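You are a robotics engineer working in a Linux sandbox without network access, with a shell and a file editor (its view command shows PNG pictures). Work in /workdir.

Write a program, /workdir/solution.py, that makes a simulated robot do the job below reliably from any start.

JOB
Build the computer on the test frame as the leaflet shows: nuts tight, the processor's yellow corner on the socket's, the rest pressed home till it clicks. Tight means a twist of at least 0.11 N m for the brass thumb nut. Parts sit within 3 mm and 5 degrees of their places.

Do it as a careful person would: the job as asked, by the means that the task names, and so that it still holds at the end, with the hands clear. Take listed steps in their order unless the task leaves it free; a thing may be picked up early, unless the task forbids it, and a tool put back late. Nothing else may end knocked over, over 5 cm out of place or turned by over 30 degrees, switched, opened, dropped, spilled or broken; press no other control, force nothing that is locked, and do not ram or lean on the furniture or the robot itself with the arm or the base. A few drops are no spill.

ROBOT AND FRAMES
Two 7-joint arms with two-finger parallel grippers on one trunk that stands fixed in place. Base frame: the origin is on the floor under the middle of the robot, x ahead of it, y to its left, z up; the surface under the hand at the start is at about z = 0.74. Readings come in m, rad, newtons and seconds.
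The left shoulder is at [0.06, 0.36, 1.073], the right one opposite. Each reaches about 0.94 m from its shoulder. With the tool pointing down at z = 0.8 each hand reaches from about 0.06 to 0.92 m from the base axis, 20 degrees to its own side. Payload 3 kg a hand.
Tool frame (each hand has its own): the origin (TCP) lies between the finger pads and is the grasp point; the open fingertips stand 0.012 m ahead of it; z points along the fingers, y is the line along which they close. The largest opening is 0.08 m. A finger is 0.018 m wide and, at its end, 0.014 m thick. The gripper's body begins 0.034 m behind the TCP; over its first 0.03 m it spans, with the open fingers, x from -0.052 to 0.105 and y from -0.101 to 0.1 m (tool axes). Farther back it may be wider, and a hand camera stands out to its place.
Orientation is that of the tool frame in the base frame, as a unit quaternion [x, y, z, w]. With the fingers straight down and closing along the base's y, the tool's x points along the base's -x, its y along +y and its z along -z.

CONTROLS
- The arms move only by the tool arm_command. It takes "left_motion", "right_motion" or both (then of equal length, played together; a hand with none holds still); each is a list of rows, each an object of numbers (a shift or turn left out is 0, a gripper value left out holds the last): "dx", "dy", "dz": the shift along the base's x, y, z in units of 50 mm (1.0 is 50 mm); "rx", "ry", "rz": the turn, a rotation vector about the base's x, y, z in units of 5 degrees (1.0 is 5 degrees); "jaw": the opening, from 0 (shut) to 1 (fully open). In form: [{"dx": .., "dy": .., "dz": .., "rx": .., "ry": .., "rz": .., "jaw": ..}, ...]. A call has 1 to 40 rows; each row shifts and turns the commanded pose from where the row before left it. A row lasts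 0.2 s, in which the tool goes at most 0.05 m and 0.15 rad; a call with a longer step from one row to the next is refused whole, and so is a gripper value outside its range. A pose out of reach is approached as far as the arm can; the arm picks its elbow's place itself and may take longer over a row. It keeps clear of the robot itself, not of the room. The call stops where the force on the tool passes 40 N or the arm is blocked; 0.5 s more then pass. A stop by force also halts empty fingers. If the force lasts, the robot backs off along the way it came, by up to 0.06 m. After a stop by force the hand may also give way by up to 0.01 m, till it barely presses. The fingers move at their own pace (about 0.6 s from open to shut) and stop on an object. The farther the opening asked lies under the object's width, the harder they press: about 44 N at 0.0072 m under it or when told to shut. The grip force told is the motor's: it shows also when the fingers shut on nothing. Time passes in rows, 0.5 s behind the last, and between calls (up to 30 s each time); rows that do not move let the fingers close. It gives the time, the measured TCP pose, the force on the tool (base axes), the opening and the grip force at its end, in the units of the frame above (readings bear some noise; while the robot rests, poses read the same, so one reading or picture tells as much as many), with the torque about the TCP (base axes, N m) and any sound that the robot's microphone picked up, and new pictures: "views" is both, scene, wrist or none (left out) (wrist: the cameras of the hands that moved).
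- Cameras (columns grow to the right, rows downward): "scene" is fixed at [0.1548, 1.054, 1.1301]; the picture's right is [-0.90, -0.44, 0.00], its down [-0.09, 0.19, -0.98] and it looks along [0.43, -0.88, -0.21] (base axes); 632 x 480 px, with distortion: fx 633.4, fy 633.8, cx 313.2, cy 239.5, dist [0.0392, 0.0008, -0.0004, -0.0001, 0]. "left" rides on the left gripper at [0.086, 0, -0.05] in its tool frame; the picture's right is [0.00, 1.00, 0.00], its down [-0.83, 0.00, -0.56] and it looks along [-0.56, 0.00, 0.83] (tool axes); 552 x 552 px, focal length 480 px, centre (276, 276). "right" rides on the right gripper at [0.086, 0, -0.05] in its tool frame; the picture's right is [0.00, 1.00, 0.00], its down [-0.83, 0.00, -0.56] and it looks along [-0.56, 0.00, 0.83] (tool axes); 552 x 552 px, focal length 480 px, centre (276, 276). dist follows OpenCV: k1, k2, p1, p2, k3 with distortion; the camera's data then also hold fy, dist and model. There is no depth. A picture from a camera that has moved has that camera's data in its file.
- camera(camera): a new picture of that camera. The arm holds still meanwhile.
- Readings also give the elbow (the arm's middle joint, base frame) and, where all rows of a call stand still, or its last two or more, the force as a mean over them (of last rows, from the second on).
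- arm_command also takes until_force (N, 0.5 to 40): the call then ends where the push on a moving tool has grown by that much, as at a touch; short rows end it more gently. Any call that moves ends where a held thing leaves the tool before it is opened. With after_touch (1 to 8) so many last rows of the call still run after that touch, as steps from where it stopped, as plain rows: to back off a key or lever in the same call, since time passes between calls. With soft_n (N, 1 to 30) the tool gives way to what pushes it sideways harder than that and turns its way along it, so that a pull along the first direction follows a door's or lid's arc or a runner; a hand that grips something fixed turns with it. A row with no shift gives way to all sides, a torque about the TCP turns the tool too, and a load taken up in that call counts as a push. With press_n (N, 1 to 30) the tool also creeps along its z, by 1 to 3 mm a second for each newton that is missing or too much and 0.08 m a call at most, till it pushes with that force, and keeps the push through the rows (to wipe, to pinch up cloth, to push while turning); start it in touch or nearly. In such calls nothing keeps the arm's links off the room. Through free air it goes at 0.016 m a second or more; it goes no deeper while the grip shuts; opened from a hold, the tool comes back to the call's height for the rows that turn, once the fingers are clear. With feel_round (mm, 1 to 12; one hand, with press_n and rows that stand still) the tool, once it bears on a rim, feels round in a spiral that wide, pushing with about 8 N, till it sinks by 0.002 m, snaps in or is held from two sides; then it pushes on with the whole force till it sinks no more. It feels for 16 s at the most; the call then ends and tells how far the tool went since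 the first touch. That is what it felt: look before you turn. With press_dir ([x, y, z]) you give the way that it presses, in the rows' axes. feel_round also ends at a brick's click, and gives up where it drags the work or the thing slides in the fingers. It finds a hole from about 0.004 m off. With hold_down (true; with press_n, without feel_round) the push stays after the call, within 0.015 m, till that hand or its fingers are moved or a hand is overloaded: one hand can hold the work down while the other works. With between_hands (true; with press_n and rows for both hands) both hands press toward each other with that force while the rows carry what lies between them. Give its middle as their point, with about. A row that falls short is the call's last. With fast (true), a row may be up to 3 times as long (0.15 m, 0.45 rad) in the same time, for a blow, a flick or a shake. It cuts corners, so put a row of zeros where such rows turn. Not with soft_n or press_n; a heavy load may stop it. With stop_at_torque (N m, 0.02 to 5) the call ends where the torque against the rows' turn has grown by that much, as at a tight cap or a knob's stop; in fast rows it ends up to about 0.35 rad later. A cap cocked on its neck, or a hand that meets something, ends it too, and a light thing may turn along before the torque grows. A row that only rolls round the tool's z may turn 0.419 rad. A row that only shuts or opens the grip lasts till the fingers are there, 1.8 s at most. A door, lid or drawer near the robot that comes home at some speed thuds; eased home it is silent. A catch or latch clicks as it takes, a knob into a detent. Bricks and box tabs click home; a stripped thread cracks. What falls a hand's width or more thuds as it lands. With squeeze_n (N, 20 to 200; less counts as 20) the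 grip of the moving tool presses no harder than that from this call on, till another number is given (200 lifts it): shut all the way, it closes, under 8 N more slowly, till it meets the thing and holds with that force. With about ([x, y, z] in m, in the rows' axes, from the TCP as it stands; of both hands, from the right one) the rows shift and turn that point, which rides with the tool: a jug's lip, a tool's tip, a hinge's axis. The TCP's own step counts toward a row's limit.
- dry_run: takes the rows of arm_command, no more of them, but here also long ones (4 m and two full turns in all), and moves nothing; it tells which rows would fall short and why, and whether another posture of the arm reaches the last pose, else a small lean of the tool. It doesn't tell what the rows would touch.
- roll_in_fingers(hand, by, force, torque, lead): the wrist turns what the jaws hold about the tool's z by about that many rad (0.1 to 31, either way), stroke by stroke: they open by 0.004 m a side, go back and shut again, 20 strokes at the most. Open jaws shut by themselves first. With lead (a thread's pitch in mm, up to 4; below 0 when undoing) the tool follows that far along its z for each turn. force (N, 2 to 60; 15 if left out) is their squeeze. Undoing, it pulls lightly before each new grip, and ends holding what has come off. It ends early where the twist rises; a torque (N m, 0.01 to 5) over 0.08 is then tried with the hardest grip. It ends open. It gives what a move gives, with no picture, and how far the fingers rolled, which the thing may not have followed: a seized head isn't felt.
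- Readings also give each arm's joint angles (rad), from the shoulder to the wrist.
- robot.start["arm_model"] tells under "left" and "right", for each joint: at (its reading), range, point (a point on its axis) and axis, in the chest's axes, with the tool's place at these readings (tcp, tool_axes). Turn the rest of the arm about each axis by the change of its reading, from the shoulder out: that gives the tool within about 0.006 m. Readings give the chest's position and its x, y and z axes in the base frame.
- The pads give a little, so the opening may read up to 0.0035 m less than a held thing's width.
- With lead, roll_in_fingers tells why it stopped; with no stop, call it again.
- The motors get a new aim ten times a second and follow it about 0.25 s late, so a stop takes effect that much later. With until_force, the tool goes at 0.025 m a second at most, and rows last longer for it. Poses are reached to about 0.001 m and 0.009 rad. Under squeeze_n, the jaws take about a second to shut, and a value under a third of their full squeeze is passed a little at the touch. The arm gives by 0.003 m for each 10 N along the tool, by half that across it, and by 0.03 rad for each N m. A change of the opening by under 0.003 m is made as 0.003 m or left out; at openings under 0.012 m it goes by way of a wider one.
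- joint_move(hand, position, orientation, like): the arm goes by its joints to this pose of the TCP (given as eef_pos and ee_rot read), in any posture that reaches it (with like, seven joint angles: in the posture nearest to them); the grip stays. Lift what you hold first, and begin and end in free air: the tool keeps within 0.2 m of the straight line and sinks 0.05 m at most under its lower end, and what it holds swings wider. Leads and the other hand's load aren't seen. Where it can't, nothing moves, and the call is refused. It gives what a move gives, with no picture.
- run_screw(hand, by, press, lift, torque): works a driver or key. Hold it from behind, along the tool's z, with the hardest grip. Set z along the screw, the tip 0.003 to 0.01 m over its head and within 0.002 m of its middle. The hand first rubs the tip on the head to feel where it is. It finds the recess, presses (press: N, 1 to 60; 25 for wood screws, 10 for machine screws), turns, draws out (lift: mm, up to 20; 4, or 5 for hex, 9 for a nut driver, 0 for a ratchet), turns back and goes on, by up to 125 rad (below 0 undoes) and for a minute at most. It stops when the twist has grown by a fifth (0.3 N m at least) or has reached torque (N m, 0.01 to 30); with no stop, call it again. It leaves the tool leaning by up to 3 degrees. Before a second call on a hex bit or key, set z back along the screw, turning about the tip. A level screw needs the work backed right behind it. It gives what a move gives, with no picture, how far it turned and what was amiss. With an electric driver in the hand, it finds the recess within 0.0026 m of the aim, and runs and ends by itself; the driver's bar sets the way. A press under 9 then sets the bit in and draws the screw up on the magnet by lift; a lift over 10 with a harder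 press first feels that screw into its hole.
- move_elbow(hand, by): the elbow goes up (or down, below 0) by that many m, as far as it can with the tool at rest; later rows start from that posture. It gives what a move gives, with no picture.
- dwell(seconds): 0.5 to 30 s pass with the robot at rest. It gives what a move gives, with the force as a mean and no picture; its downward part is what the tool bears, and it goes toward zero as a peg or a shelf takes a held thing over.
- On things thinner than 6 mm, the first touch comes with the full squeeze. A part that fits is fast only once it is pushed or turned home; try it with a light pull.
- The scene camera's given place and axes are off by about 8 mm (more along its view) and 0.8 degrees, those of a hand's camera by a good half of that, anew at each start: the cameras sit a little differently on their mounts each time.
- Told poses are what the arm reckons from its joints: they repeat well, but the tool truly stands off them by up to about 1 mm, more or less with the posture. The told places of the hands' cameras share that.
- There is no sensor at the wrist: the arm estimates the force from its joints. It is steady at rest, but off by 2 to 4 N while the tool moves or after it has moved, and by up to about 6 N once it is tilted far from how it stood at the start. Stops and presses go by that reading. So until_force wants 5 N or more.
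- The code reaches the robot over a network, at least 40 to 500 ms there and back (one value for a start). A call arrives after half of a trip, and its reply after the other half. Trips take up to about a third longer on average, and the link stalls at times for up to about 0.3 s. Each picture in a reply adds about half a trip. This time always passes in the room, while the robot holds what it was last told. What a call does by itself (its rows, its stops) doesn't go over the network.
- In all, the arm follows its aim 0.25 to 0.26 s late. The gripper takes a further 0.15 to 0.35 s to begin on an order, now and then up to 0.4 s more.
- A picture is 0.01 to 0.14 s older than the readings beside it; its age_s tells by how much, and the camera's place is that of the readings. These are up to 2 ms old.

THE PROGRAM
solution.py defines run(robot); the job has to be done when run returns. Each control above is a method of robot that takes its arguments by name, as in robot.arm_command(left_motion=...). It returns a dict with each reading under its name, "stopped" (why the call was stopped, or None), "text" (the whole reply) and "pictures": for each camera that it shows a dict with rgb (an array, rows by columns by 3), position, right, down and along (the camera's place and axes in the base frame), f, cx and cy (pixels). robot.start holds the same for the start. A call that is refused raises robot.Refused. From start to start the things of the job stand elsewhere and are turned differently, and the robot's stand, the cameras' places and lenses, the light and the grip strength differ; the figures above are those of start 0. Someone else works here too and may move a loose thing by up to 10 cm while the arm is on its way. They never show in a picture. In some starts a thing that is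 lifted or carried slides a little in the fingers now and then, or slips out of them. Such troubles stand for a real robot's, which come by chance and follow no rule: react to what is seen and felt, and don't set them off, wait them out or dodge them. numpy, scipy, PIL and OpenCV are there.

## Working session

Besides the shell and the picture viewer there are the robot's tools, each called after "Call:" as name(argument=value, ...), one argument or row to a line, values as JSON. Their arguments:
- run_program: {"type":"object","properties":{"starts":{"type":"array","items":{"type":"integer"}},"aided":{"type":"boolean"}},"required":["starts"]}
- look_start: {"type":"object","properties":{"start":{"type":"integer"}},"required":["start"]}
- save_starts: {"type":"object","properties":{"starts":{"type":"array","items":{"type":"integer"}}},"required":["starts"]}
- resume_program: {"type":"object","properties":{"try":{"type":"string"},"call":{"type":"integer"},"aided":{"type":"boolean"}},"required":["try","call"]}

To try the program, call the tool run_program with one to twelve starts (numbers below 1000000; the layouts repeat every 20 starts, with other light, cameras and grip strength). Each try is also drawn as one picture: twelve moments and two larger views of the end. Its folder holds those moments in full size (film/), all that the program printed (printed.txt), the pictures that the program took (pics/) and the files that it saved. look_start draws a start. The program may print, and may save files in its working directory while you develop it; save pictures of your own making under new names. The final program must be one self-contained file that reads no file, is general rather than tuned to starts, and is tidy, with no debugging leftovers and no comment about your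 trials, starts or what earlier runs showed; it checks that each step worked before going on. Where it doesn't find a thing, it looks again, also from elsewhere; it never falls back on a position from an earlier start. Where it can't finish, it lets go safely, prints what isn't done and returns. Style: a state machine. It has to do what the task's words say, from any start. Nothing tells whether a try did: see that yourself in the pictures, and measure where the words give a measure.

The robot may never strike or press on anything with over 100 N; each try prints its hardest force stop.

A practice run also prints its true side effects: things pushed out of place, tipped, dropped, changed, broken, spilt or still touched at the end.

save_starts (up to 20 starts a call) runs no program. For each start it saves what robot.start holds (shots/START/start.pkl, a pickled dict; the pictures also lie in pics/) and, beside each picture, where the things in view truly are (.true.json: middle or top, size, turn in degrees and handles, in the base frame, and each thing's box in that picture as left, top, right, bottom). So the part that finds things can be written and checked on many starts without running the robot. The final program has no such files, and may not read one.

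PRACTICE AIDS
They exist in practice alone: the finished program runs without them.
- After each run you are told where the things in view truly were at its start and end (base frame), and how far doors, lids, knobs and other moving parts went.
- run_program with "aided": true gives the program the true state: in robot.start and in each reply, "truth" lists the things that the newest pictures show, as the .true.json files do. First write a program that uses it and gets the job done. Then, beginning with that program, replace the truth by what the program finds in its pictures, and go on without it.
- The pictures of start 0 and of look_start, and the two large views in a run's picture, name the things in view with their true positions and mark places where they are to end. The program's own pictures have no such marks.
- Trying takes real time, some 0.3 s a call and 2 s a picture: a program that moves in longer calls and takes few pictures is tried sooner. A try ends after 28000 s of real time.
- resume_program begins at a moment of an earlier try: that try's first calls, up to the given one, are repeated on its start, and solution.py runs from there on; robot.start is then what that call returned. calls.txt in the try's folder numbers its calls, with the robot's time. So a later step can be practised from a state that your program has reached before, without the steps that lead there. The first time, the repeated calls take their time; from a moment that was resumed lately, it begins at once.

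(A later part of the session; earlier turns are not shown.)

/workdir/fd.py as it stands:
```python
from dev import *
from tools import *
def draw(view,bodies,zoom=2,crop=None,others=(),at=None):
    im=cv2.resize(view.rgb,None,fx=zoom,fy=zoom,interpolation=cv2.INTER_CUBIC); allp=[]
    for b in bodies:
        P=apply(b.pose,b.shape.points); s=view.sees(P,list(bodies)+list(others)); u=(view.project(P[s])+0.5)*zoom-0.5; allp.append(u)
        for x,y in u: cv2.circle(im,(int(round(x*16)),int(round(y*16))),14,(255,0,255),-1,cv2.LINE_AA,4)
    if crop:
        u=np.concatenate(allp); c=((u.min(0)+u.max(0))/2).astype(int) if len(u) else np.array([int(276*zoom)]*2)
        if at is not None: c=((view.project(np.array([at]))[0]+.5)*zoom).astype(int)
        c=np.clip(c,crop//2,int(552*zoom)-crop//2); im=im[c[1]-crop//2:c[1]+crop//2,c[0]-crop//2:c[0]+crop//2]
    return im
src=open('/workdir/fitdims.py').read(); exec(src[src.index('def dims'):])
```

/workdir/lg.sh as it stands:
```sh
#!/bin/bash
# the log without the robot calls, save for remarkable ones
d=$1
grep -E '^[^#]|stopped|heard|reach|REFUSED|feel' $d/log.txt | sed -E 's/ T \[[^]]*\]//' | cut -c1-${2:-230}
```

```bash
cd /workdir && sed -n 290,545p src/60_job.py; cat live.py dev.py ed.py stub_full.py stub_drop3.py
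```

```text
            bench.forget(self.part)
            if kind is BOARD:
                shape, self.base.pose = joined(BOARD.shape, FRAME.shape, inverse(seat)), levelled(self.part.pose)
            else:
                shape = joined(self.base.shape, kind.shape, seat)
            self.base.shape, self.base.kind = shape, replace(BOARD, name="computer", shape=shape, support=0, seats=())
        self.part = self.last_seen = self.origin = self.failed = None
        self.attempts, bench.whim = 0, 0.0
        return State.FIND if self.todo else State.FINISH

    def find(self):
        """Looks for the step's part: where it was, round there, then all over the table."""
        bench, kind = self.bench, self.todo[0][0]
        if self.part and self.part.kind is kind:
            self.last_seen = self.part.middle
        self.part, self.fast = None, False
        spots = [thing.middle for thing in sorted(bench.all(kind), key=lambda thing: apart(thing.pose, self.seat))]
        if self.last_seen is not None:
            spots = [self.last_seen, *spots, *self.last_seen + np.array(RING)]
        spots += [thing.pose[:3, 3] for thing in bench.all(BOARD_TRAY) + bench.all(PARTS_TRAY) + [self.base]]
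        self.part = next(filter(None, (self.seek(kind, np.r_[spot[:2], bench.table + 0.01]) for spot in spots + SURVEY_SPOTS)), None)
        if self.part is None:
            self.attempts += ATTEMPTS // 2
            raise Trouble(f"the {kind.name} is not to be found")
        if kind is not BOARD or self.origin is None or apart(self.part.pose, self.base.pose) > 0.19:
            self.find_base()
        return State.PICK

    def pick(self):
        """Plans the part's way onto its seat and picks it up, or first what is in that way."""
        bench, part = self.bench, self.part
        if self.origin is not None and apart(part.pose, self.seat) < 3 * MM and tilt(part.pose) < 12:
            if part.kind is NUT:
                part.pose = raised(self.seat, 4 * MM)
                return State.SCREW
            if self.failed is State.INSERT:
                return State.INSPECT
        self.plan = bench.plan(part, self.seat) if self.base.score else bench.lifting(part)
        if self.plan is None:
            self.part, self.plan = bench.clearing(part, self.seat)
        pick, _, seating = self.plan
        for arm in filter(None, (pick.arm, seating.arm)):
            if not arm.calibrated:
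                self.calibrate(arm)
                return State.FIND
        if seating.arm:
            self.on_base = inverse(self.base.pose) @ seating.place
            self.measure_base(seating.arm, seating.place @ seating.hold.pose)
        bench.make_way(pick.arm, self.seat[:3, 3])
        self.grasp(pick)
        if self.origin is None and self.part is part:
            self.origin = part.pose
        pick.arm.move(raised(pick.arm.aim, 0.02), step=0.005)
        return self.onward()

    def hand_over(self):
        """Shows a part that has toppled about upright to the other hand, which takes it from above."""
        bench, giver = self.bench, self.arm
        goal = self.plan.meeting.place @ inverse(giver.grip)
        bench.travel(giver, pose(goal[:3, 3], facing(tool_yaw(goal))))
        bench.travel(giver, goal)
        self.watch_load(giver)
        self.part.shape = self.part.kind.shape
        self.grasp(self.plan.meeting)
        self.release(giver, giver.hold.width + 10 * MM, -giver.pose[:3, 2])
        giver.move(shifted(giver.aim, -0.2 * giver.pose[:3, 2] * [1, 1, 0]))
        bench.straighten(giver)
        return State.INSERT

    def set_aside(self):
        """Lays the held part down: where it came from, or else where the hands can get at it better."""
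        bench, arm, part, option = self.bench, self.arm, self.part, NO_OPTION
        if self.origin is not None and (self.plan.seating.arm or part.kind is BOARD):
            option = bench.option(arm, arm.hold, self.origin, part)
        if option.cost == np.inf:
            option = bench.free_place(arm, part, self.seat if part.kind is self.todo[0][0] else None)
        if option.cost == np.inf:
            raise Trouble(f"there is no place to lay the {part.kind.name} down")
        goal = raised(option.place @ inverse(arm.grip), 0.015)
        bench.travel(arm, goal)
        arm.move(goal, step=0.005, until_force=7)
        arm.settle(goal)
        arm.press(8)
        self.release(arm, option.opening)
        self.upset.add(part.kind)
        self.attempts += 1
        return State.FIND if self.attempts <= ATTEMPTS else State.FINISH

    def insert(self):
        """Lowers the held part into its socket, feeling for it if need be, and lets go."""
        bench, arm, part = self.bench, self.arm, self.part
        kind = part.kind

        def goal(height):
            return raised(self.base.pose @ self.on_base @ inverse(arm.grip), height * MM)

        def height():
            return (part.pose[2, 3] - self.seat[2, 3]) / MM

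        bench.travel(arm, goal(kind.rim + 45))
        self.watch_load(arm)
        arm.move(goal(kind.rim + 14), step=0.005, until_force=7)
        near = self.watch_load(arm)
        if kind is not BOARD:
            self.locate_base(arm, self.base_views + [near], level(1, 0.2))
        hover, force = (kind.rim + 8, 16) if kind in SLOTTED else (kind.rim + 5, 8)
        arm.move(goal(hover))
        arm.settle(goal(hover), apply(arm.grip, part.shape.points[::5]), 0.35 * MM)
        arm.clicked = False
        arm.press(5)
        if kind in SLOTTED and height() < kind.rim + 2:
            arm.press(force)
        if height() > max(kind.rim - 3, 3.2) and not arm.clicked:
            arm.press(force, rows=3, feel_round=min(2 + self.attempts, 4))
        if height() > max(kind.rim - 1.5, 3.2) and not arm.clicked:
            raise Trouble(f"the {kind.name} does not go in")
        self.fast = arm.clicked
        self.release(arm, self.plan.seating.opening)
        return State.INSPECT

    def inspect(self):
        """Checks by eye that the part is in its socket, and at the end that it is right down."""
        bench, arm, part = self.bench, self.arm, self.part
        kind = part.kind
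        swings = (0,) if self.failed is not State.INSPECT else (90, -90, 45, -45)
        tools = [pose(part.middle + UP * 0.015, facing(tool_yaw(arm.pose) + swing)) for swing in swings]
        views = self.examine(arm, part, max(tools, key=lambda tool: min(bench.room(arm, raised(tool, 0.045)), TRAVEL_GAP) * arm.reaches(tool)), FULL_OPENING)
        if kind is not BOARD:
            self.locate_base(arm, views, level(3, 1))
        error = inverse(self.seat) @ part.pose
        askew = 0 if kind is NUT else abs(wrap(heading(error[:3, 0]), 360 / kind.turns))
        home = self.fast or kind.fixing is State.CHOOSE
        leeway = 1 if kind in (NUT, PROCESSOR) else 2
        if np.linalg.norm(error[:2, 3]) > 2.5 * MM * leeway or askew > 4 or tilt(error) > (2.5 * leeway if home else 6):
            raise Trouble(f"the {kind.name} sits askew")
        if error[2, 3] > (1.4 * leeway if home else kind.rim + 1.5) * MM:
            raise Trouble(f"the {kind.name} sits too high")
        return State.CHOOSE if home else kind.fixing

    def screw(self):
        """Runs the nut down stroke by stroke till the torque rises, then snugs it."""
        arm, opening, rolled = self.arm, 25 * MM, 0.0
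        centre, lowest = self.part.pose[:3, 3] + UP * NUT_HOLD, self.seat[2, 3] + NUT_HOLD
        yaw, arc = self.free_arc(arm, raised(self.seat, NUT_HOLD), opening)
        self.bench.travel(arm, pose(centre + UP * 0.03, facing(yaw)), opening)
        arm.settle(pose(centre + UP * 0.03, facing(yaw)))
        arm.move(pose(centre, facing(yaw)), step=0.005, until_force=7)

        def stroke(angle, torque):
            """The hand gives way as it rolls, which tells where the nut's axis is."""
            arm.roll_to(pose(centre, facing(yaw)))
            before = arm.pose
            angle, tight = arm.roll(min(angle, arc), torque)
            swing = (arm.pose @ inverse(before))[:2]
            if np.trace(swing[:, :2]) < 0:
                axis = np.linalg.solve(np.eye(2) - swing[:, :2], arm.pose[:2, 3] - swing[:, :2] @ before[:2, 3])
                centre[:2] += 0.6 * (axis - centre[:2])
            centre[2] = max(centre[2] - angle / (2 * np.pi) * THREAD_LEAD * MM, lowest)
            return angle, tight

        while not self.fast and rolled < 70:
            angle, tight = stroke(arc, RUN_TORQUE)
            rolled += max(angle, 0.5)
            if tight:
                stroke(1.2, SNUG_TORQUE)
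                self.fast = stroke(0.6, RUN_TORQUE)[1]
        self.release(arm, opening)
        if not self.fast:
            raise Trouble("the thumb nut does not get tight")
        self.part.pose = self.seat
        return State.INSPECT

    def push(self):
        """Bears down on the part with shut fingertips, a little more each time, till it clicks."""
        bench, arm, part = self.bench, self.arm, self.part
        tips = raised(part.pose @ offset(*part.kind.top), 12 * MM)[:3, 3]
        lowest = self.seat[2, 3] + (part.kind.top[2] + 12 - 3) * MM
        tools = [pose(tips, facing(heading(self.base.pose[:3, 0]) + yaw)) for yaw in (0, 90, 180, 270)]

        def awkward(tool):
            room = [gaps(hand_shape(0).solids, raised(tool, -2 * MM), body, UP * 0.04) for body in bench.fixed(part)]
            return crowding(np.concatenate(room)) + abs(arm.wrist(tool) - arm.wrist(arm.pose)) / 900

        tool = min(filter(arm.reaches, tools), key=awkward)
        bench.travel(arm, raised(tool, 0.025), 0.0)
        arm.set_jaws(0)
        arm.move(raised(tool, 3 * MM), step=0.01)
        arm.settle(raised(tool, 3 * MM))
        for _ in range(30):
            going = arm.play([raised(arm.aim, -1.5 * MM)] * 2, views="none")
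            if not going or arm.clicked or arm.force[2] > PUSH_LIMIT or arm.pose[2, 3] < lowest:
                break
        part.pose = raised(part.pose, min(arm.pose[2, 3] - tips[2], 0))
        self.fast = arm.clicked
        arm.move(raised(arm.pose, 0.03))
        if not self.fast:
            raise Trouble(f"the {part.kind.name} does not click")
        return State.INSPECT

    def recover(self):
        """Gets the hands free, sees where things stand and decides where to take the step up again."""
        bench = self.bench
        bench.whim = min(0.2 * self.attempts, 1)
        if self.part:
            self.upset.add(self.part.kind)
        for arm in bench.arms:
            if arm.load and not arm.holds(arm.hold.width):
                bench.forget(arm.load)
                arm.load = None
            awry = arm.jammed or tilt(arm.pose) < 130 and not arm.load
            if bench.room(arm, arm.pose) < TRAVEL_GAP and tilt(arm.pose) > 130:
                if not arm.load:
                    arm.set_jaws(arm.opening + 8 * MM)
                arm.play(arm.path(arm.aim, [shifted(arm.aim, 0.04 * way_out(arm.aim))], 0.01))
            if awry:
                bench.straighten(arm)
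        holder = next((arm for arm in bench.arms if arm.load), None)
        if self.attempts > ATTEMPTS:
            return State.SET_ASIDE if holder and self.failed is not State.SET_ASIDE else State.FINISH
        if self.base is None:
            return State.SURVEY
        if holder:
            return State.SET_ASIDE if self.attempts % 3 == 0 or not self.base.score else self.onward()
        again = self.failed is State.SCREW or self.failed in (State.PUSH, State.INSPECT) and self.attempts % 2
        if not self.fast and not again:
            return State.FIND
        self.overlook(self.base.pose[:3, 3], 0.38, [])
        self.find_base()
        if self.fast:
            self.part.pose = self.seat
        return State.CHOOSE if self.fast and self.attempts >= 3 else State.INSPECT

    def finish(self):
        """Lowers and lets go of anything still held, and takes both hands clear."""
        for arm in self.bench.arms:
            if arm.load:
                arm.play(arm.path(arm.aim, [raised(arm.aim, self.bench.table - arm.aim[2, 3])]), until_force=6)
                self.release(arm, arm.hold.width + 8 * MM)
        for arm in self.bench.arms * (self.base is not None):
            self.bench.carry(arm, self.bench.berth(arm, self.base.pose[:3, 3], 0.4))
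        return State.END

    def report(self):
        if self.todo:
            print(f"Not done: {', '.join(kind.name for kind, _ in self.todo)}.")
        else:
            print("The computer is built.")


def run(robot):
    Job(robot).run()
"""Development harness: the program of src/ with logging, and optionally the practice aid as its finder."""
import dev, traceback, time
from dev import *
G=dev.__dict__
NAMES={'test frame':'test frame','mainboard':'mainboard','thumb nut':'brass thumb nut','processor':'processor','chipset cooler':'copper chipset cooler','heat sink':'processor heat sink','fan':'processor fan','power module':'yellow power module','memory module':'red memory module','graphics card':'purple graphics card','mainboard tray':'black mainboard tray','component tray':'beige component tray','leaflet':'computer leaflet'}
R=[None]; J=[None]
def log(*a): R[0].log(*a)
def truth_poses(kind,truth):
    out=[]
    for t in truth or []:
        if t['name']!=NAMES[kind.name]: continue
        c=np.array(t['centre']); lo,hi=kind.shape.solids[:,0].min(0),kind.shape.solids[:,1].max(0); mid=(lo+hi)/2
        if kind is LEAFLET:
            Rm=turn('z',t['yaw']); out.append([pose(np.r_[c[:2],.74]+Rm@[0,-.0965,0]+Rm@turn('x',63.2)@[0,.1485,0],Rm@turn('x',63.2))]); continue
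        if t['tilt']<30: Rs=[turn('z',t['yaw'])]
        else: Rs=[turn('z',t['yaw']+k)@ON_SIDE for k in(0,90,180,270)]
        Ts=[pose(c-Rm@mid,Rm) for Rm in Rs]
        if kind in FURNITURE:
            for T in Ts: T[2,3]=.74
        out.append(Ts)
    return out
def aided_detect(kind,view,table,others):
    found=[]
    for Ts in truth_poses(kind,R[0].truth):
        fits=[Thing(kind,T) for T in Ts]
        if any(getattr(o,'kind',0) is kind and np.linalg.norm(o.middle-fits[0].middle)<.015 for o in others): continue
        if len(fits)>1 or kind not in FURNITURE:
            for f in fits: follow(f,view,others)
        found.append(max(fits,key=lambda f:f.score)); found[-1].score=.9
    return found
def nm(b): return getattr(getattr(b,'kind',None),'name','') or next((k.name for k in PARTS+FURNITURE if k.shape is b.shape),'base')
def harness(aided=False,before=None,verbose=1):
    if aided: G['detect']=aided_detect
    det=G['detect']
    def detect(kind,view,*a,**k):
        t=time.time(); f=det(kind,view,*a,**k); log('    detect',kind.name,[(fmt(b.pose),round(float(b.score),2)) for b in sorted(f,key=lambda b:-b.score)[:5]],f'{time.time()-t:.1f}s'); return f
    G['detect']=detect
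    srch=G['search']
    def search(body,views,*a,**k):
        p=body.pose; t=time.time(); s=srch(body,views,*a,**k); who=sys._getframe(1).f_code.co_name
        if who=='locate_base': who=sys._getframe(2).f_code.co_name
        if who not in('follow','calibrate','detect','slid','track_down') or s<.3 and sys._getframe(2).f_code.co_name=='take_stock': log(f'    {who} {nm(body)} {len(views)}v {s:.2f}{f"/{body.weakest:.2f}" if len(views)>1 else ""} @ {fmt(body.pose)} d {fd(difference(body.pose,p))} {time.time()-t:.1f}s')
        return s
    G['search']=search
    cal=G['calibrate']
    def calibrate(body,views,*a,**k):
        ok=cal(body,views,*a,**k); log('    calibrated',ok,len(views),round(body.support,2),fmt(body.pose),'mount',fd(difference(views[0].mount.error,np.eye(4)))); return ok
    G['calibrate']=calibrate
    def wrapm(cls,name,pre=None,post=None):
        fn=getattr(cls,name)
        def w(self,*a,**k):
            if pre: pre(self,*a,**k)
            try: out=fn(self,*a,**k)
            except Trouble as e:
                if name.upper() in State.__members__: log('!! TROUBLE',name,e)
                raise
            if post: post(self,out,*a,**k)
            return out
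        setattr(cls,name,w)
    def pre(name):
        def f(j):
            R[0].tag=f"{name}:{j.todo[0][0].name if j.todo else ''}"; log('==',R[0].tag,f'try {j.attempts} real {time.time()-T0:.0f} call {R[0].n}')
            if name in('find','pick','insert','screw','push','hand_over','survey','inspect'): checkpoint(j,name)
        return f
    def rel(j,out=None,*a):
        if j.part is not None: log('    on seat',j.part.kind.name,fmt(inverse(j.seat)@j.part.pose),round(float(j.part.support),2))
    for st in State:
        if st is not State.END: wrapm(Job,st.name.lower(),pre(st.name.lower()),rel if st is State.INSPECT else None)
    def opt(o): return f'{o.cost:.2f} {o.arm.side} hold {fmt(o.hold.pose@pose(rotation=DOWN))} open {o.opening*1e3:.1f} yaw {tool_yaw(o.place@o.hold.pose):.0f}' if o.cost<np.inf else 'none'
    wrapm(Job,'onward',post=lambda j,out:log('    plan',j.part.kind.name,' | '.join(map(opt,j.plan))))
    td=G['track_down']
    def track_down(kind,views,*a,**k):
        t=time.time(); f=td(kind,views,*a,**k); log('    track',len(views),' '.join(f'[{np.round(b.middle*1e3)} t{tilt(b.pose):.0f} {b.score:.2f}]' for b in f),f'{time.time()-t:.0f}s',[(x['centre'],x['tilt']) for x in R[0].truth or [] if x['name']==NAMES[kind.name]]); return f
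    G['track_down']=track_down
    wrapm(Arm,'press',post=lambda a,out,*x,**k:rel(J[0]))
    wrapm(Arm,'settle',post=lambda a,out,goal,*x:log('    settled',fd(difference(goal,a.pose))))
    wrapm(Job,'grasp',post=lambda j,out,o:log('    grip',fd(difference(o.arm.grip@o.hold.pose,np.eye(4))),len(o.arm.likeness.points)))
    wrapm(Job,'watch_load',post=lambda j,out,a:log('    held',fd(difference(a.grip@a.hold.pose,np.eye(4))),round(float(out.load.support),2)))
    wrapm(Job,'free_arc',post=lambda j,out,*a:log('    arc',out))
    T0=time.time()
    def checkpoint(j,name):
        import io
        kinds={id(k):('K',i) for i,k in enumerate(PARTS+FURNITURE)}
        class P(pickle.Pickler):
            def persistent_id(s,o): return ('R',0) if o is R[0] else kinds.get(id(o))
        f=open(f'ck{R[0].n+R[0].base:04d}.pkl','wb'); pics=[a.picture for a in j.bench.arms]
        for a in j.bench.arms: a.picture=None
        bv=j.base_views
        if name!='insert': j.base_views=[]
        P(f).dump((j,name)); f.close(); j.base_views=bv
        for a,p in zip(j.bench.arms,pics): a.picture=p
    globals()["checkpoint_fn"]=checkpoint
    def run(robot,resume=None):
        r=R[0]=Rec(robot); log('BEGIN',time.strftime('%X')); r.strict=False; r.base=0; r.truth=robot.start.get('truth')
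        try:
            if resume:
                class U(pickle.Unpickler):
                    def persistent_load(s,p): return r if p[0]=='R' else (PARTS+FURNITURE)[p[1]]
                path=glob.glob(f'/workdir/runs/{resume[0]:03d}_*/ck{resume[1]:04d}.pkl')[0]; r.base=resume[1]
                j,name=U(open(path,'rb')).load(); J[0]=j
                if before: name=before(j) or name
                first=[State[name.upper()]]; survey=Job.survey
                Job.survey=lambda s:first.pop() if first else survey(s)
            else:
                j=J[0]=Job(r)
                if before: before(j)
            j.run()
        except SystemError as e: log('ABORT',e)
        except Exception: log(traceback.format_exc())
        finally: r.save(); log('END',f'real {time.time()-T0:.0f}')
    return run
import pickle, sys, glob, time, re
for f in sorted(glob.glob('/workdir/src/*.py')):
    exec(compile(open(f).read(),f,'exec'))
Colour._missing_=classmethod(lambda c,v:c.PURPLE)
class Rec:
    """Development only: logs every call and keeps the pictures."""
    def __init__(s,robot):
        s._r=robot; s.start=robot.start; s.Refused=robot.Refused; s.shots=[]; s.f=open('log.txt','w'); s.n=0; s.tag=''; s.strict=True; s.h='left'; s.w={h:robot.start.get(h+'_grip_width') for h in('left','right')}
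    def log(s,*a): print(*a,file=s.f,flush=True)
    def __getattr__(s,name):
        fn=getattr(s._r,name)
        def call(**k):
            try: rep=fn(**k)
            except s._r.Refused as e:
                s.log('REFUSED',name,str(e)[:300]); raise
            s.n+=1
            for h in s.w: s.w[h]=rep.get(h+'_grip_width',s.w[h])
            h=k.get('hand') or k.get('camera') or ('left' if 'left_motion' in k else 'right' if 'right_motion' in k else s.h); s.h=h
            opts={a:(b if not a.endswith('motion') else len(b)) for a,b in k.items() if a not in('hand','camera')}
            if name=='move_elbow': s.log('    elbow',rep[h+'_elbow'],rep[h+'_joint angles'])
            ex=[l[:260] for l in rep['text'].split('\n') if not l.startswith(('left_','right_','chest','time','left joints','right joints','pictures','truth','stops so far'))]
            if 'truth' in rep: s.truth=rep['truth']
            if name=='camera': s.log(f'#{s.n} camera {h}')
            elif k.get('views')=='wrist':
                p=dict(rep['pictures'][h]); p.update(hand=h,width=s.w[h],tag=s.tag,truth=rep.get('truth'),call=s.n,tool=pose(rep[h+'_eef_pos'],Rotation.from_quat(rep[h+'_ee_rot']).as_matrix())); s.shots.append(p)
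                s.log(f'#{s.n} shot {len(s.shots)-1} {h} {s.tag}')
            elif name=='dry_run': s.log(f'#{s.n} dry',rep['text'][:160].replace('\n',' | '))
            else:
                R=Rotation.from_quat(rep[h+'_ee_rot']).as_matrix()@DOWN
                e=Rotation.from_matrix(R).as_euler('ZYX',degrees=True)
                s.log(f"#{s.n} t={rep['time']:.0f} {h[0]} {name[:4]} {' '.join(f'{a[-6:]}={b:.3g}' if isinstance(b,float) else f'{a[-6:]}={b}' for a,b in opts.items())} | {' '.join(f'{x*1e3:.1f}' for x in rep[h+'_eef_pos'])} ypr {e[0]:.1f} {e[1]:.1f} {e[2]:.1f} F {rep[h+'_force']} T {rep[h+'_wrist_torque']} w {rep[h+'_grip_width']*1e3:.1f}/{rep[h+'_grip_force']:.0f}",*ex)
            if s.strict and 'passed its limit' in rep['text']: raise SystemError('force stop')
            return rep
        return call
    def save(s): pickle.dump(s.shots,open('shots.pkl','wb'))
def fmt(T): return ' '.join(f'{x*1e3:.2f}' for x in T[:3,3])+' / '+' '.join(f'{x:.2f}' for x in Rotation.from_matrix(T[:3,:3]).as_euler('ZYX',degrees=True))
def fd(t): return ' '.join(f'{x*1e3:.2f}' for x in t[:3])+' / '+' '.join(f'{x:.2f}' for x in np.degrees(t[3:]))
def main(fn):
    def run(robot):
        r=Rec(robot)
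        try: fn(r)
        except SystemError as e: r.log('ABORT',e)
        finally: r.save()
    return run

def views_of(S,mount): return [View(s,s['tool'],mount,s['width']) for s in S]
def shots(run): return pickle.load(open(glob.glob(f'/workdir/runs/{run:03d}_*')[0]+'/shots.pkl','rb'))
import warnings; warnings.filterwarnings('ignore',message='Gimbal')
def load_ck(run,call=None,start='*'):
    class U(pickle.Unpickler):
        def persistent_load(s,p): return None if p[0]=='R' else (PARTS+FURNITURE)[p[1]]
    path=sorted(glob.glob(f'/workdir/runs/{run:03d}_start{start}/ck{"*" if call is None else f"{call:04d}"}.pkl'))[-1]
    return U(open(path,'rb')).load()[0]
def run_views(run,start='*'):
    j=load_ck(run,None,start); M={a.side:a.mount for a in j.bench.arms}; S=shots(run) if start=='*' else shots_of(run,start)
    return S,(lambda i:View(S[i],S[i]['tool'],M[S[i]['hand']],S[i]['width'])),j
def shots_of(run,start): return pickle.load(open(f'/workdir/runs/{run:03d}_start{start}/shots.pkl','rb'))
Arm.jammed=False
import glob
def _file(a):
    fs=[f for f in sorted(glob.glob('/workdir/src/*.py')) for _ in range(open(f).read().count(a))]
    assert len(fs)==1,(a,fs); return fs[0]
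def sub(p,*pairs):
    for a,b in zip(pairs[::2],pairs[1::2]):
        f=_file(a) if p.isdigit() else p; s=open(f).read(); assert s.count(a)==1,(f,a); open(f,'w').write(s.replace(a,b))
def between(p,a,b,new):
    p=_file(a) if p.isdigit() else p
    s=open(p).read(); i=s.index(a); j=s.index(b,i+1) if b else len(s); open(p,'w').write(s[:i]+new+s[j:])
import sys; sys.path.insert(0,'/workdir')
import live
run=live.harness(aided=False)
import sys,os,re; sys.path.insert(0,'/workdir')
import live
from live import *
start=int(re.search(r'start(\d+)',os.getcwd())[1]); rng=np.random.default_rng(start)
SETS=[[SINK,MEMORY,CARD],[COOLER,POWER,CARD],[PROCESSOR,FAN,MEMORY],[FAN,MEMORY,CARD]]
DROPS=list(SETS[start%4])
ins,choose,fin=Job.insert,Job.choose,Job.finish
def chooser(j):
    st=choose(j)
    j.todo=[t for t in j.todo if t[0] is not NUT]
    return st if j.todo else State.FINISH
def finisher(j):
    if len(j.todo)>1 and j.todo[0][0] is not BOARD and not any(a.load for a in j.bench.arms):
        log('!! GAVE UP',j.todo.pop(0)[0].name); j.part=None; return State.CHOOSE
    return fin(j)
def drop(j):
    b,arm,part=j.bench,j.arm,j.part; kind=part.kind
    if kind not in DROPS: return ins(j)
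    DROPS.remove(kind)
    goal=raised(j.base.pose@j.on_base@inverse(arm.grip),(kind.rim+45)*MM)
    s=rng.uniform(0.1,1); T=shifted(goal,(arm.pose[:3,3]-goal[:3,3])*[1,1,0]*(1-s)); way=goal[:3,3]-arm.pose[:3,3]; way[2]=0
    T=pose(T[:3,3],facing(tool_yaw(arm.pose)+s*(arm.wrist(goal)-arm.wrist(arm.pose)))); b.travel(arm,T)
    arm.load=None; arm.play(arm.path(arm.aim,[shifted(arm.aim,way/np.linalg.norm(way)*.025)],.005),jaw=min(arm.opening+.012,.08))
    b.forget(part); log('DROPPED',kind.name,round(s,2)); raise Trouble('TEST DROP')
Job.insert=drop; Job.choose=chooser; Job.finish=finisher
for f,n in((drop,'insert'),(chooser,'choose'),(finisher,'finish')): f.__name__=n
run=live.harness(aided=False)
```

```bash
cd /workdir && ls runs/041_start211 runs/041_start202 | head -80; grep -n "TROUBLE\|DROPPED\|GAVE UP" runs/041_start211/log.txt | head -60; cat f.sh tv.py tp.py
```

```text
runs/041_start202:
calls.txt
ck0000.pkl
ck0019.pkl
ck0021.pkl
ck0042.pkl
ck0044.pkl
ck0058.pkl
ck0074.pkl
ck0079.pkl
ck0082.pkl
ck0100.pkl
ck0103.pkl
ck0117.pkl
ck0119.pkl
ck0136.pkl
ck0151.pkl
ck0153.pkl
ck0171.pkl
ck0189.pkl
ck0206.pkl
ck0212.pkl
ck0228.pkl
ck0245.pkl
ck0262.pkl
ck0278.pkl
ck0296.pkl
ck0314.pkl
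ck0330.pkl
ck0342.pkl
ck0359.pkl
ck0376.pkl
ck0394.pkl
ck0405.pkl
ck0422.pkl
ck0439.pkl
ck0456.pkl
ck0472.pkl
ck0487.pkl
ck0492.pkl
ck0505.pkl
ck0510.pkl
ck0513.pkl
ck0528.pkl
ck0544.pkl
ck0549.pkl
ck0565.pkl
ck0570.pkl
ck0573.pkl
ck0587.pkl
ck0589.pkl
ck0605.pkl
ck0619.pkl
ck0620.pkl
ck0638.pkl
ck0652.pkl
ck0661.pkl
ck0667.pkl
ck0682.pkl
ck0687.pkl
ck0690.pkl
ck0705.pkl
ck0722.pkl
ck0739.pkl
ck0756.pkl
ck0772.pkl
ck0777.pkl
ck0780.pkl
ck0795.pkl
ck0797.pkl
ck0813.pkl
ck0831.pkl
ck0848.pkl
ck0867.pkl
ck0884.pkl
ck0902.pkl
ck0919.pkl
film
film.png
log.txt
188:!! TROUBLE insert the right hand was stopped on its way
524:DROPPED fan 0.5
525:!! TROUBLE insert TEST DROP
756:DROPPED memory module 0.44
757:!! TROUBLE insert TEST DROP
887:!! TROUBLE pick no hand can get at the memory module
910:!! TROUBLE pick no hand can get at the memory module
933:!! TROUBLE pick no hand can get at the memory module
955:!! TROUBLE pick no hand can get at the memory module
977:!! TROUBLE pick no hand can get at the memory module
1000:!! TROUBLE pick no hand can get at the memory module
1023:!! TROUBLE pick no hand can get at the memory module
1047:!! TROUBLE pick no hand can get at the memory module
1070:!! TROUBLE pick no hand can get at the memory module
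1093:!! TROUBLE pick no hand can get at the memory module
1116:!! TROUBLE pick no hand can get at the memory module
1119:!! GAVE UP memory module
1152:DROPPED graphics card 0.29
1153:!! TROUBLE insert TEST DROP
1214:!! TROUBLE hand_over the graphics card is not where it was
1227:!! TROUBLE hand_over the graphics card is not where it was
1230:!! TROUBLE set_aside there is no place to lay the graphics card down
1247:!! TROUBLE hand_over the graphics card is not where it was
1260:!! TROUBLE hand_over the graphics card is not where it was
1263:!! TROUBLE set_aside there is no place to lay the graphics card down
1276:!! TROUBLE hand_over the graphics card is not where it was
1289:!! TROUBLE hand_over the graphics card is not where it was
1292:!! TROUBLE set_aside there is no place to lay the graphics card down
1309:!! TROUBLE hand_over the graphics card is not where it was
1312:!! TROUBLE set_aside there is no place to lay the graphics card down
#!/bin/bash
# f.sh RUN START from-pattern to-pattern [width]
/workdir/lg.sh /workdir/runs/$(printf %03d $1)_start$2 400 | grep -v "settled\|follow\|detect\|elbow\|move by\|measure_base\|examine .* 1v\|held \|== recover\|== pick" | awk -v a="$3" -v b="$4" '$0~a{c++} c&&$0~b{d++} c>=1&&d==0' | sed -E 's/ real [0-9]+//; s/(\] \[\[[^t]*t[0-9]+ [0-9.]+\]).* [0-9]+s.*/\1/; s/ d [-0-9. /]+s$//; s/\.00//g; s/the commanded pose is now.*//' | awk '{k=$1$2$3} k!=p||$1!="examine"{if(h)print h; h=""} {if($1=="examine")h=$0; else print; p=k}' | cut -c1-${5:-190}
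from fd import *
run,st=int(sys.argv[1]),int(sys.argv[2]); S,V,j=run_views(run,st)
calls=eval(sys.argv[3]); idx=[i for i,s in enumerate(S) if s['call'] in calls]; ims=[]
for i in idx[:12]:
    im=cv2.resize(np.asarray(S[i]['rgb']),(460,460),interpolation=cv2.INTER_AREA).copy(); cv2.putText(im,f"#{S[i]['call']} s{i} {S[i]['hand'][0]} {np.round(S[i]['tool'][:3,3]*1e3).astype(int)}",(2,14),0,.5,(255,0,255)); ims.append(im)
mont(ims,min(4,len(ims)),'tmp/a.png')
from ik import *
K={k.name:k for k in PARTS}
def opt(o): return f'{o.arm.side[0]} c{o.cost:.1f} rise {90-tilt(o.hold.pose):.0f}{"xyz"[np.abs(o.hold.pose[:3,1]).argmax()]} lean {180-tilt(o.place@o.hold.pose):.0f}' if o.cost<np.inf else '-'
def ikm(o): m=ik_margin(o.arm.side,o.place@o.hold.pose); return '' if m[0]>.15 else f' IK!{m[0]:.2f} j{m[1]}'
def say(p):
    if not p: return 'NONE'
    s=opt(p.pick)+ikm(p.pick)
    if p.meeting.arm: s+=' | give'+ikm(p.pick._replace(place=p.meeting.place))+' take '+opt(p.meeting)+ikm(p.meeting)
    return s
def ck(start,kind):
    for f in sorted(glob.glob(f'runs/034_start{start}/ck*.pkl')):
        j=load_ck(34,int(f[-8:-4]),start)
        if j.todo[0][0] is kind and j.base is not None and j.part is not None and not any(a.load for a in j.bench.arms): return j
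if __name__=='__main__':
  rs=np.random.default_rng(int(sys.argv[2]))
  for name in sys.argv[1].split(','):
    kind=[k for k in PARTS if name in k.name][-1]
    for start in (40,47,52):
        j=ck(start,kind); b=j.bench; home=j.part.pose[:3,3]; b.forget(j.part)
        for a in b.arms: a.hold=None
        faces={'side':turn('y',90),'side2':turn('x',90),'flip':turn('x',180),'up':np.eye(3)}
        use={NUT:['side','side','flip'],PROCESSOR:['flip','up'],COOLER:['side','side2','flip'],SINK:['side','flip'],FAN:['flip','side'],POWER:['side2'],MEMORY:['side','side'],CARD:['side2','side2']}[kind]
        for f in use:
            while True:
                s=rs.uniform(0,1); at=home*(1-s)+j.seat[:3,3]*s+rs.normal(size=3)*.03
                R=turn('z',rs.uniform(0,360))@faces[f]@turn('z',180*rs.integers(2)); t=Thing(kind,pose(rotation=R)); t.pose=shifted(resting(t.shape,R,0),[*at[:2],.84])
                while min(gaps(t.shape.solids,raised(t.pose,-.0005),o).min() for o in b.fixed())>0: t.pose=raised(t.pose,-.0005)
                if t.middle[2]<.80: break
            t.score=.5; bb=b.without(None,t); t0=time.time(); p=bb.plan(t,j.seat); out=say(p)
            if not p:
                try:
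                    th,p=bb.clearing(t,j.seat); out=f'aside {th.kind.name[-6:] if th is not t else ""} {"" if p.pick.hold.square else "skew "}'+say(p)
                    if th is t:
                        arm=p.pick.arm; arm.hold=p.pick.hold; o=bb.free_place(arm,t,j.seat)
                        if o.cost<np.inf: l=Thing(kind,o.place); out+=' => '+say(bb.without(t,l).plan(l,j.seat))
                        else: out+=' NO PLACE'
                except Trouble as e: out='NO PICK'
            print(start,name,f,np.round(t.middle*1e3),out,f'{time.time()-t0:.0f}s',flush=True)
```

```bash
cd /workdir && for s in 202 203 209; do echo == $s; grep -n "TROUBLE\|DROPPED\|GAVE UP" runs/041_start$s/log.txt | cut -c1-120 | head -60; done; cat ttd.py mkhunt.py
```

```text
== 202
184:DROPPED processor 0.41
185:!! TROUBLE insert TEST DROP
236:!! TROUBLE insert the processor has slipped out
284:!! TROUBLE pick the fingers did not get the processor
318:!! TROUBLE pick the processor is not where it was
361:!! TROUBLE pick the fingers met something on their way to the processor
405:!! TROUBLE pick the fingers did not get the processor
454:!! TROUBLE pick the fingers did not get the processor
493:!! TROUBLE pick the fingers did not get the processor
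581:!! TROUBLE pick the fingers did not get the processor
628:!! TROUBLE pick the fingers did not get the processor
633:!! GAVE UP processor
863:DROPPED fan 0.5
864:!! TROUBLE insert TEST DROP
912:!! TROUBLE insert the right hand was stopped on its way
1186:DROPPED memory module 0.83
1187:!! TROUBLE insert TEST DROP
1233:!! TROUBLE pick the fingers did not get the memory module
1282:!! TROUBLE pick the fingers did not get the memory module
1330:!! TROUBLE pick the fingers did not get the memory module
1374:!! TROUBLE set_aside there is no place to lay the memory module down
1379:!! TROUBLE set_aside there is no place to lay the memory module down
1382:!! TROUBLE set_aside there is no place to lay the memory module down
1386:!! TROUBLE set_aside there is no place to lay the memory module down
1390:!! TROUBLE set_aside there is no place to lay the memory module down
1393:!! TROUBLE set_aside there is no place to lay the memory module down
1397:!! TROUBLE set_aside there is no place to lay the memory module down
== 203
184:!! TROUBLE insert the right hand was stopped on its way
234:!! TROUBLE insert the left hand was stopped on its way
280:!! TROUBLE pick the fingers did not get the processor
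324:!! TROUBLE pick the fingers did not get the processor
371:!! TROUBLE pick the fingers did not get the processor
650:DROPPED fan 0.8
651:!! TROUBLE insert TEST DROP
869:DROPPED memory module 0.41
870:!! TROUBLE insert TEST DROP
910:!! TROUBLE set_aside there is no place to lay the memory module down
914:!! TROUBLE set_aside there is no place to lay the memory module down
917:!! TROUBLE set_aside there is no place to lay the memory module down
921:!! TROUBLE set_aside there is no place to lay the memory module down
925:!! TROUBLE set_aside there is no place to lay the memory module down
928:!! TROUBLE set_aside there is no place to lay the memory module down
932:!! TROUBLE set_aside there is no place to lay the memory module down
936:!! TROUBLE set_aside there is no place to lay the memory module down
939:!! TROUBLE set_aside there is no place to lay the memory module down
943:!! TROUBLE set_aside there is no place to lay the memory module down
== 209
243:DROPPED chipset cooler 0.36
244:!! TROUBLE insert TEST DROP
279:!! TROUBLE pick the chipset cooler is not where it was
314:!! TROUBLE pick the chipset cooler is not where it was
349:!! TROUBLE pick the chipset cooler is not where it was
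390:!! TROUBLE pick the chipset cooler is not where it was
429:!! TROUBLE pick the chipset cooler is not where it was
454:!! TROUBLE pick the chipset cooler is not where it was
491:!! TROUBLE pick the chipset cooler is not where it was
545:!! TROUBLE pick the chipset cooler is not where it was
573:!! TROUBLE pick the chipset cooler is not where it was
626:!! TROUBLE pick the chipset cooler is not where it was
629:!! GAVE UP chipset cooler
730:!! TROUBLE pick the fan is not where it was
882:DROPPED power module 0.63
883:!! TROUBLE insert TEST DROP
1333:DROPPED graphics card 0.72
1334:!! TROUBLE insert TEST DROP
from fd import *
D=pickle.load(open('drops.pkl','rb')); K={k.name:k for k in PARTS+FURNITURE}
sel=eval(sys.argv[1]); ims=[]
def say(ts,c): return ' '.join(f'[{tilt(x.pose):.0f} {np.linalg.norm(apply(x.pose,(x.shape.solids[:,0].min(0)+x.shape.solids[:,1].max(0))/2)-c)*1e3:.0f}mm {x.score:.2f} {x.support:.2f} {x.evidence:.0f}]' for x in ts)
for i in sel:
    d=D[i]; kind=K[d['name']]; c=np.array(d['truth']['centre']); others=[]
    for n,p,s in d['things']:
        t=Thing(K.get(n,BOARD),p); t.shape=copy(t.shape); t.shape.solids=s; others+=[t]*(n!='junk' or d['name']=='thumb nut')
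    far,near=([View(s,s['tool'],d['mount'],s['width']) for s in d[w]] for w in('far','near'))
    t0=time.time(); h=track_down(kind,far,.74,[.743,.767],.15,others,[],3) if len(sys.argv)<3 else []; t1=time.time()
    hh=[x for x in h if np.linalg.norm(x.middle-c)<.03]
    ts=track_down(kind,near+far,.74,[d['truth']['foot_top_z'][0]+.003],.03+Body(kind.shape,np.eye(4)).radius*1.5,others,hh); t=ts[0]
    mid=apply(t.pose,(t.shape.solids[:,0].min(0)+t.shape.solids[:,1].max(0))/2); e=np.linalg.norm(mid-c)*1e3; dt=tilt(t.pose)-d['truth']['tilt']
    print(i,d['name'][-6:],d['truth']['tilt'],'ok ' if e<4 and abs(dt)<7 else 'BAD','far',say(h[:1],c),'near',say(ts[:3],c),f'{t1-t0:.0f}+{time.time()-t1:.0f}s',flush=True)
"""Adds the hunts of a run (aided for the log) to hunts.pkl."""
from fd import *
import live,os
def scenes(run,st):
    S=shots_of(run,st); M={a.side:a.mount for a in load_ck(run,None,st).bench.arms}; out=[]; last=[]; far=None
    for l in open(f'runs/{run:03d}_start{st}/log.txt'):
        if m:=re.match(r'== find:(.*) try .* call (\d+)',l): name,ck=m[1],int(m[2])
        if m:=re.match(r'#(\d+) shot (\d+)',l): last.append(S[int(m[2])])
        if m:=re.match(r'    track (\d) ',l):
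            if m[1]=='3': far=last[-3:]; continue
            near=last[-3:]; v=View(near[0],near[0]['tool'],M[near[0]['hand']],.08)
            T=[t for t in near[0]['truth'] or [] if t['name']==live.NAMES[name]]
            if not T: continue
            t=min(T,key=lambda t:np.linalg.norm(v.project(np.array([t['centre']]))[0]-276))
            if np.linalg.norm(v.project(np.array([t['centre']]))[0]-276)>130: continue
            if any(d['name']==name and d['truth']['centre']==t['centre'] for d in out): continue
            j=load_ck(run,ck,st)
            things=[(x.kind.name,x.pose,x.shape.solids) for x in j.bench.things if not (x.kind.name==name and np.linalg.norm(x.middle-t['centre'])<.1)]
            out.append(dict(start=st,name=name,truth=t,far=far,near=near,mount=M[near[0]['hand']],things=things))
    return out
D=pickle.load(open('drops.pkl','rb')); run=int(sys.argv[1])
for st in sys.argv[2:]: D+=scenes(run,int(st))
pickle.dump(D,open('drops.pkl','wb'))
print([(i,d['start'],d['name'][-6:],d['truth']['tilt']) for i,d in enumerate(D)])
```

```bash
cd /workdir && sed -n '756,890p' runs/041_start211/log.txt | grep -v "settled\|follow\|detect\|elbow" | cut -c1-220 | tail -60
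```

```text
== inspect:memory module try 1 real 3275 call 539
#540 t=1226 r arm_ motion=3 | 469.3 -6.5 874.2 ypr -1.0 0.3 -0.3 F [1.1, 1.9, -1.3] T [-0.03, 0.14, -0.14] w 17.4/0
#541 t=1229 r arm_ motion=7 | 507.7 -51.7 875.1 ypr -1.0 0.1 0.2 F [-1.0, 1.8, 0.1] T [-0.21, -0.02, -0.1] w 79.5/0
#542 shot 145 right inspect:memory module
    examine memory module 1v 0.54 @ 515.65 -7.53 770.66 / -90.20 -0.20 -0.16 d -0.19 -0.38 3.38 / -0.08 -0.00 0.91 1.6s
#543 t=1232 r arm_ motion=7 | 516.1 -6.9 846.4 ypr -0.9 0.1 0.2 F [0.1, 2.0, -1.3] T [0.0, 0.07, -0.05] w 79.5/0
#544 shot 146 right inspect:memory module
    examine memory module 2v 0.38/0.23 @ 515.60 -7.65 771.13 / -90.27 -0.24 -0.05 d -0.05 -0.13 0.47 / -0.05 -0.11 -0.07 0.2s
    examine memory module 2v 0.39/0.26 @ 515.62 -7.72 771.12 / -90.30 -0.30 0.06 d 0.02 -0.07 -0.01 / -0.05 -0.10 -0.03 0.3s
    inspect base 2v 0.47/0.41 @ 505.45 23.71 766.19 / -90.94 0.06 -0.03 d 0.03 -0.10 -0.04 / 0.06 0.03 -0.03 0.5s
    on seat memory module 0.12 -0.74 3.32 / -0.06 -0.80 2.25 0.53
== push:memory module try 1 real 3284 call 544
#545 t=1236 r arm_ motion=6 | 515.1 -7.1 844.9 ypr -0.9 0.1 0.2 F [-0.1, 1.8, 0.7] T [-0.02, 0.07, -0.03] w 0.0/24
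#546 t=1237 r arm_ motion=1 | 515.1 -7.1 845.0 ypr -0.9 0.1 0.2 F [0.0, 1.8, 0.6] T [-0.03, 0.05, -0.03] w 0.0/24
#547 t=1238 r arm_ motion=4 | 515.2 -7.2 817.6 ypr -0.9 0.1 0.2 F [-1.0, 0.6, 0.9] T [0.11, 0.05, 0.13] w 0.0/24
#548 t=1240 r arm_ motion=2 views=none | 515.0 -7.0 816.5 ypr -0.9 0.1 0.2 F [0.1, 1.6, -0.2] T [0.07, 0.16, 0.09] w 0.0/24
#549 t=1240 r arm_ motion=2 views=none | 515.0 -7.1 815.4 ypr -0.9 0.1 0.2 F [0.1, 1.1, 0.0] T [0.02, 0.12, 0.09] w 0.0/25
#550 t=1242 r arm_ motion=2 views=none | 515.0 -6.9 815.4 ypr -0.9 0.0 0.3 F [-0.9, 0.7, 3.7] T [0.01, 0.09, 0.09] w 0.0/24
#551 t=1242 r arm_ motion=2 views=none | 515.1 -6.5 815.3 ypr -0.9 -0.1 0.2 F [-1.7, 0.3, 5.6] T [0.01, 0.06, 0.05] w 0.0/24
#552 t=1244 r arm_ motion=2 views=none | 515.1 -6.4 815.3 ypr -0.9 -0.2 0.2 F [-3.8, 0.4, 10.0] T [0.01, 0.06, 0.06] w 0.0/24
#553 t=1244 r arm_ motion=2 views=none | 515.2 -6.2 815.2 ypr -0.9 -0.2 0.2 F [-4.3, 0.2, 11.9] T [0.01, 0.04, 0.05] w 0.0/25
#554 t=1246 r arm_ motion=2 views=none | 516.7 -7.4 812.2 ypr -1.0 -0.2 0.2 F [1.4, -0.2, 8.3] T [0.03, 0.16, 0.08] w 0.0/24 heard: snap
#555 t=1246 r arm_ motion=2 | 516.9 -7.4 842.3 ypr -0.9 0.1 0.2 F [0.5, 1.6, -1.8] T [-0.07, 0.16, -0.08] w 0.0/24
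== inspect:memory module try 1 real 3297 call 555
#556 t=1248 r arm_ motion=2 | 517.1 -7.4 876.8 ypr -1.0 0.0 0.3 F [0.6, 2.7, -1.1] T [-0.09, 0.11, -0.03] w 0.0/24
#557 t=1250 r arm_ motion=7 | 506.2 -52.8 877.6 ypr -1.0 0.1 0.2 F [-0.1, 2.8, 0.1] T [-0.15, 0.19, -0.12] w 79.5/0
#558 shot 147 right inspect:memory module
    examine memory module 1v 0.61 @ 518.87 -6.74 764.55 / -91.85 -0.71 2.17 d 2.68 0.85 -2.98 / 0.09 0.07 -0.85 2.1s
#559 t=1254 r arm_ motion=7 | 515.1 -7.2 846.8 ypr -1.0 0.1 0.2 F [1.0, 0.1, -1.4] T [0.2, 0.31, 0.02] w 79.5/0
#560 shot 148 right inspect:memory module
    examine memory module 2v 0.44/0.29 @ 518.03 -7.25 765.94 / -91.73 -0.66 1.80 d -0.84 -0.51 1.39 / 0.06 0.37 0.11 0.3s
    examine memory module 2v 0.54/0.41 @ 517.58 -7.45 766.15 / -91.42 -0.63 1.19 d -0.45 -0.20 0.20 / 0.04 0.61 0.31 0.4s
    inspect base 2v 0.44/0.40 @ 505.60 23.62 766.28 / -91.01 0.06 -0.01 d 0.15 -0.09 0.09 / 0.06 0.01 -0.07 0.7s
    on seat memory module -0.27 -0.45 0.03 / -0.20 -0.15 0.20 0.62
== choose:memory module try 1 real 3306 call 560
== find:memory module try 0 real 3306 call 560
#561 t=1257 r arm_ motion=5 | 515.5 -7.2 980.8 ypr -1.0 0.0 0.3 F [-0.7, 2.0, -0.6] T [-0.05, 0.0, -0.08] w 79.5/0
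#562 t=1259 r arm_ motion=10 | 503.1 -98.4 980.4 ypr -0.0 34.1 0.4 F [-0.6, -0.1, -1.4] T [0.24, 0.27, -0.1] w 79.5/0
#563 shot 149 right find:memory module
#564 t=1264 r arm_ motion=6 | 480.4 -99.2 962.7 ypr -0.3 28.2 0.2 F [0.5, 0.6, -0.4] T [0.05, 0.25, -0.03] w 79.5/0
#565 shot 150 right find:memory module
#566 t=1267 r arm_ motion=10 | 409.3 -116.6 957.2 ypr 19.8 8.3 0.3 F [-1.1, 0.2, 0.1] T [0.05, -0.02, 0.01] w 79.5/0
#567 shot 151 right find:memory module
#568 t=1269 r arm_ motion=2 | 409.4 -116.5 957.2 ypr 19.8 8.3 0.3 F [-1.0, 0.2, 0.2] T [0.05, -0.03, 0.0] w 79.5/0
#569 t=1272 r arm_ motion=10 | 409.8 -80.7 958.1 ypr -20.0 8.4 0.3 F [-1.0, 1.0, -1.0] T [0.11, 0.03, -0.03] w 79.5/0
#570 shot 152 right find:memory module
    track 3 [[ 462. -108.  744.] t90 0.63] [[ 458. -108.  743.] t90 0.44] [[ 426. -105.  745.] t89 0.22] [[506. -13. 810.] t37 0.18] [[506. -22. 809.] t25 0.16] [[474. -15. 813.] t32 0.12] 339s []
#571 t=1306 r arm_ motion=12 | 494.9 -109.3 846.9 ypr 0.1 28.4 0.3 F [0.2, 0.8, -1.5] T [0.06, 0.33, -0.05] w 79.5/0
#572 shot 153 right find:memory module
#573 t=1308 r arm_ motion=2 | 494.9 -109.3 851.6 ypr 0.1 28.2 0.3 F [0.0, 1.5, -1.7] T [0.01, 0.34, -0.13] w 79.5/0
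#574 t=1310 r arm_ motion=10 | 459.3 -110.0 852.0 ypr 19.9 8.2 0.2 F [1.9, 0.5, -1.5] T [0.21, 0.31, -0.04] w 79.5/0
#575 shot 154 right find:memory module
#576 t=1314 r arm_ motion=10 | 458.6 -107.2 851.8 ypr -19.9 8.1 -0.0 F [0.5, 0.1, -1.4] T [0.13, 0.23, -0.13] w 79.5/0
#577 shot 155 right find:memory module
    track 6 [[ 462. -108.  744.] t90 0.60] [[ 458. -108.  743.] t89 0.39] [[ 426. -105.  744.] t89 0.23] [[464. -86. 745.] t95 0.11] [[ 463. -101.  744.] t88 0.11] [[ 433. -105.  772.] t91 0.09] 183s []
== pick:memory module try 0 real 3874 call 577
!! TROUBLE pick no hand can get at the memory module
== recover:memory module try 1 real 3909 call 577
== find:memory module try 1 real 3909 call 577
#578 t=1346 r arm_ motion=5 | 458.3 -107.9 980.4 ypr -19.9 8.1 -0.0 F [0.8, 0.2, -1.3] T [0.21, 0.25, -0.15] w 79.5/0
```

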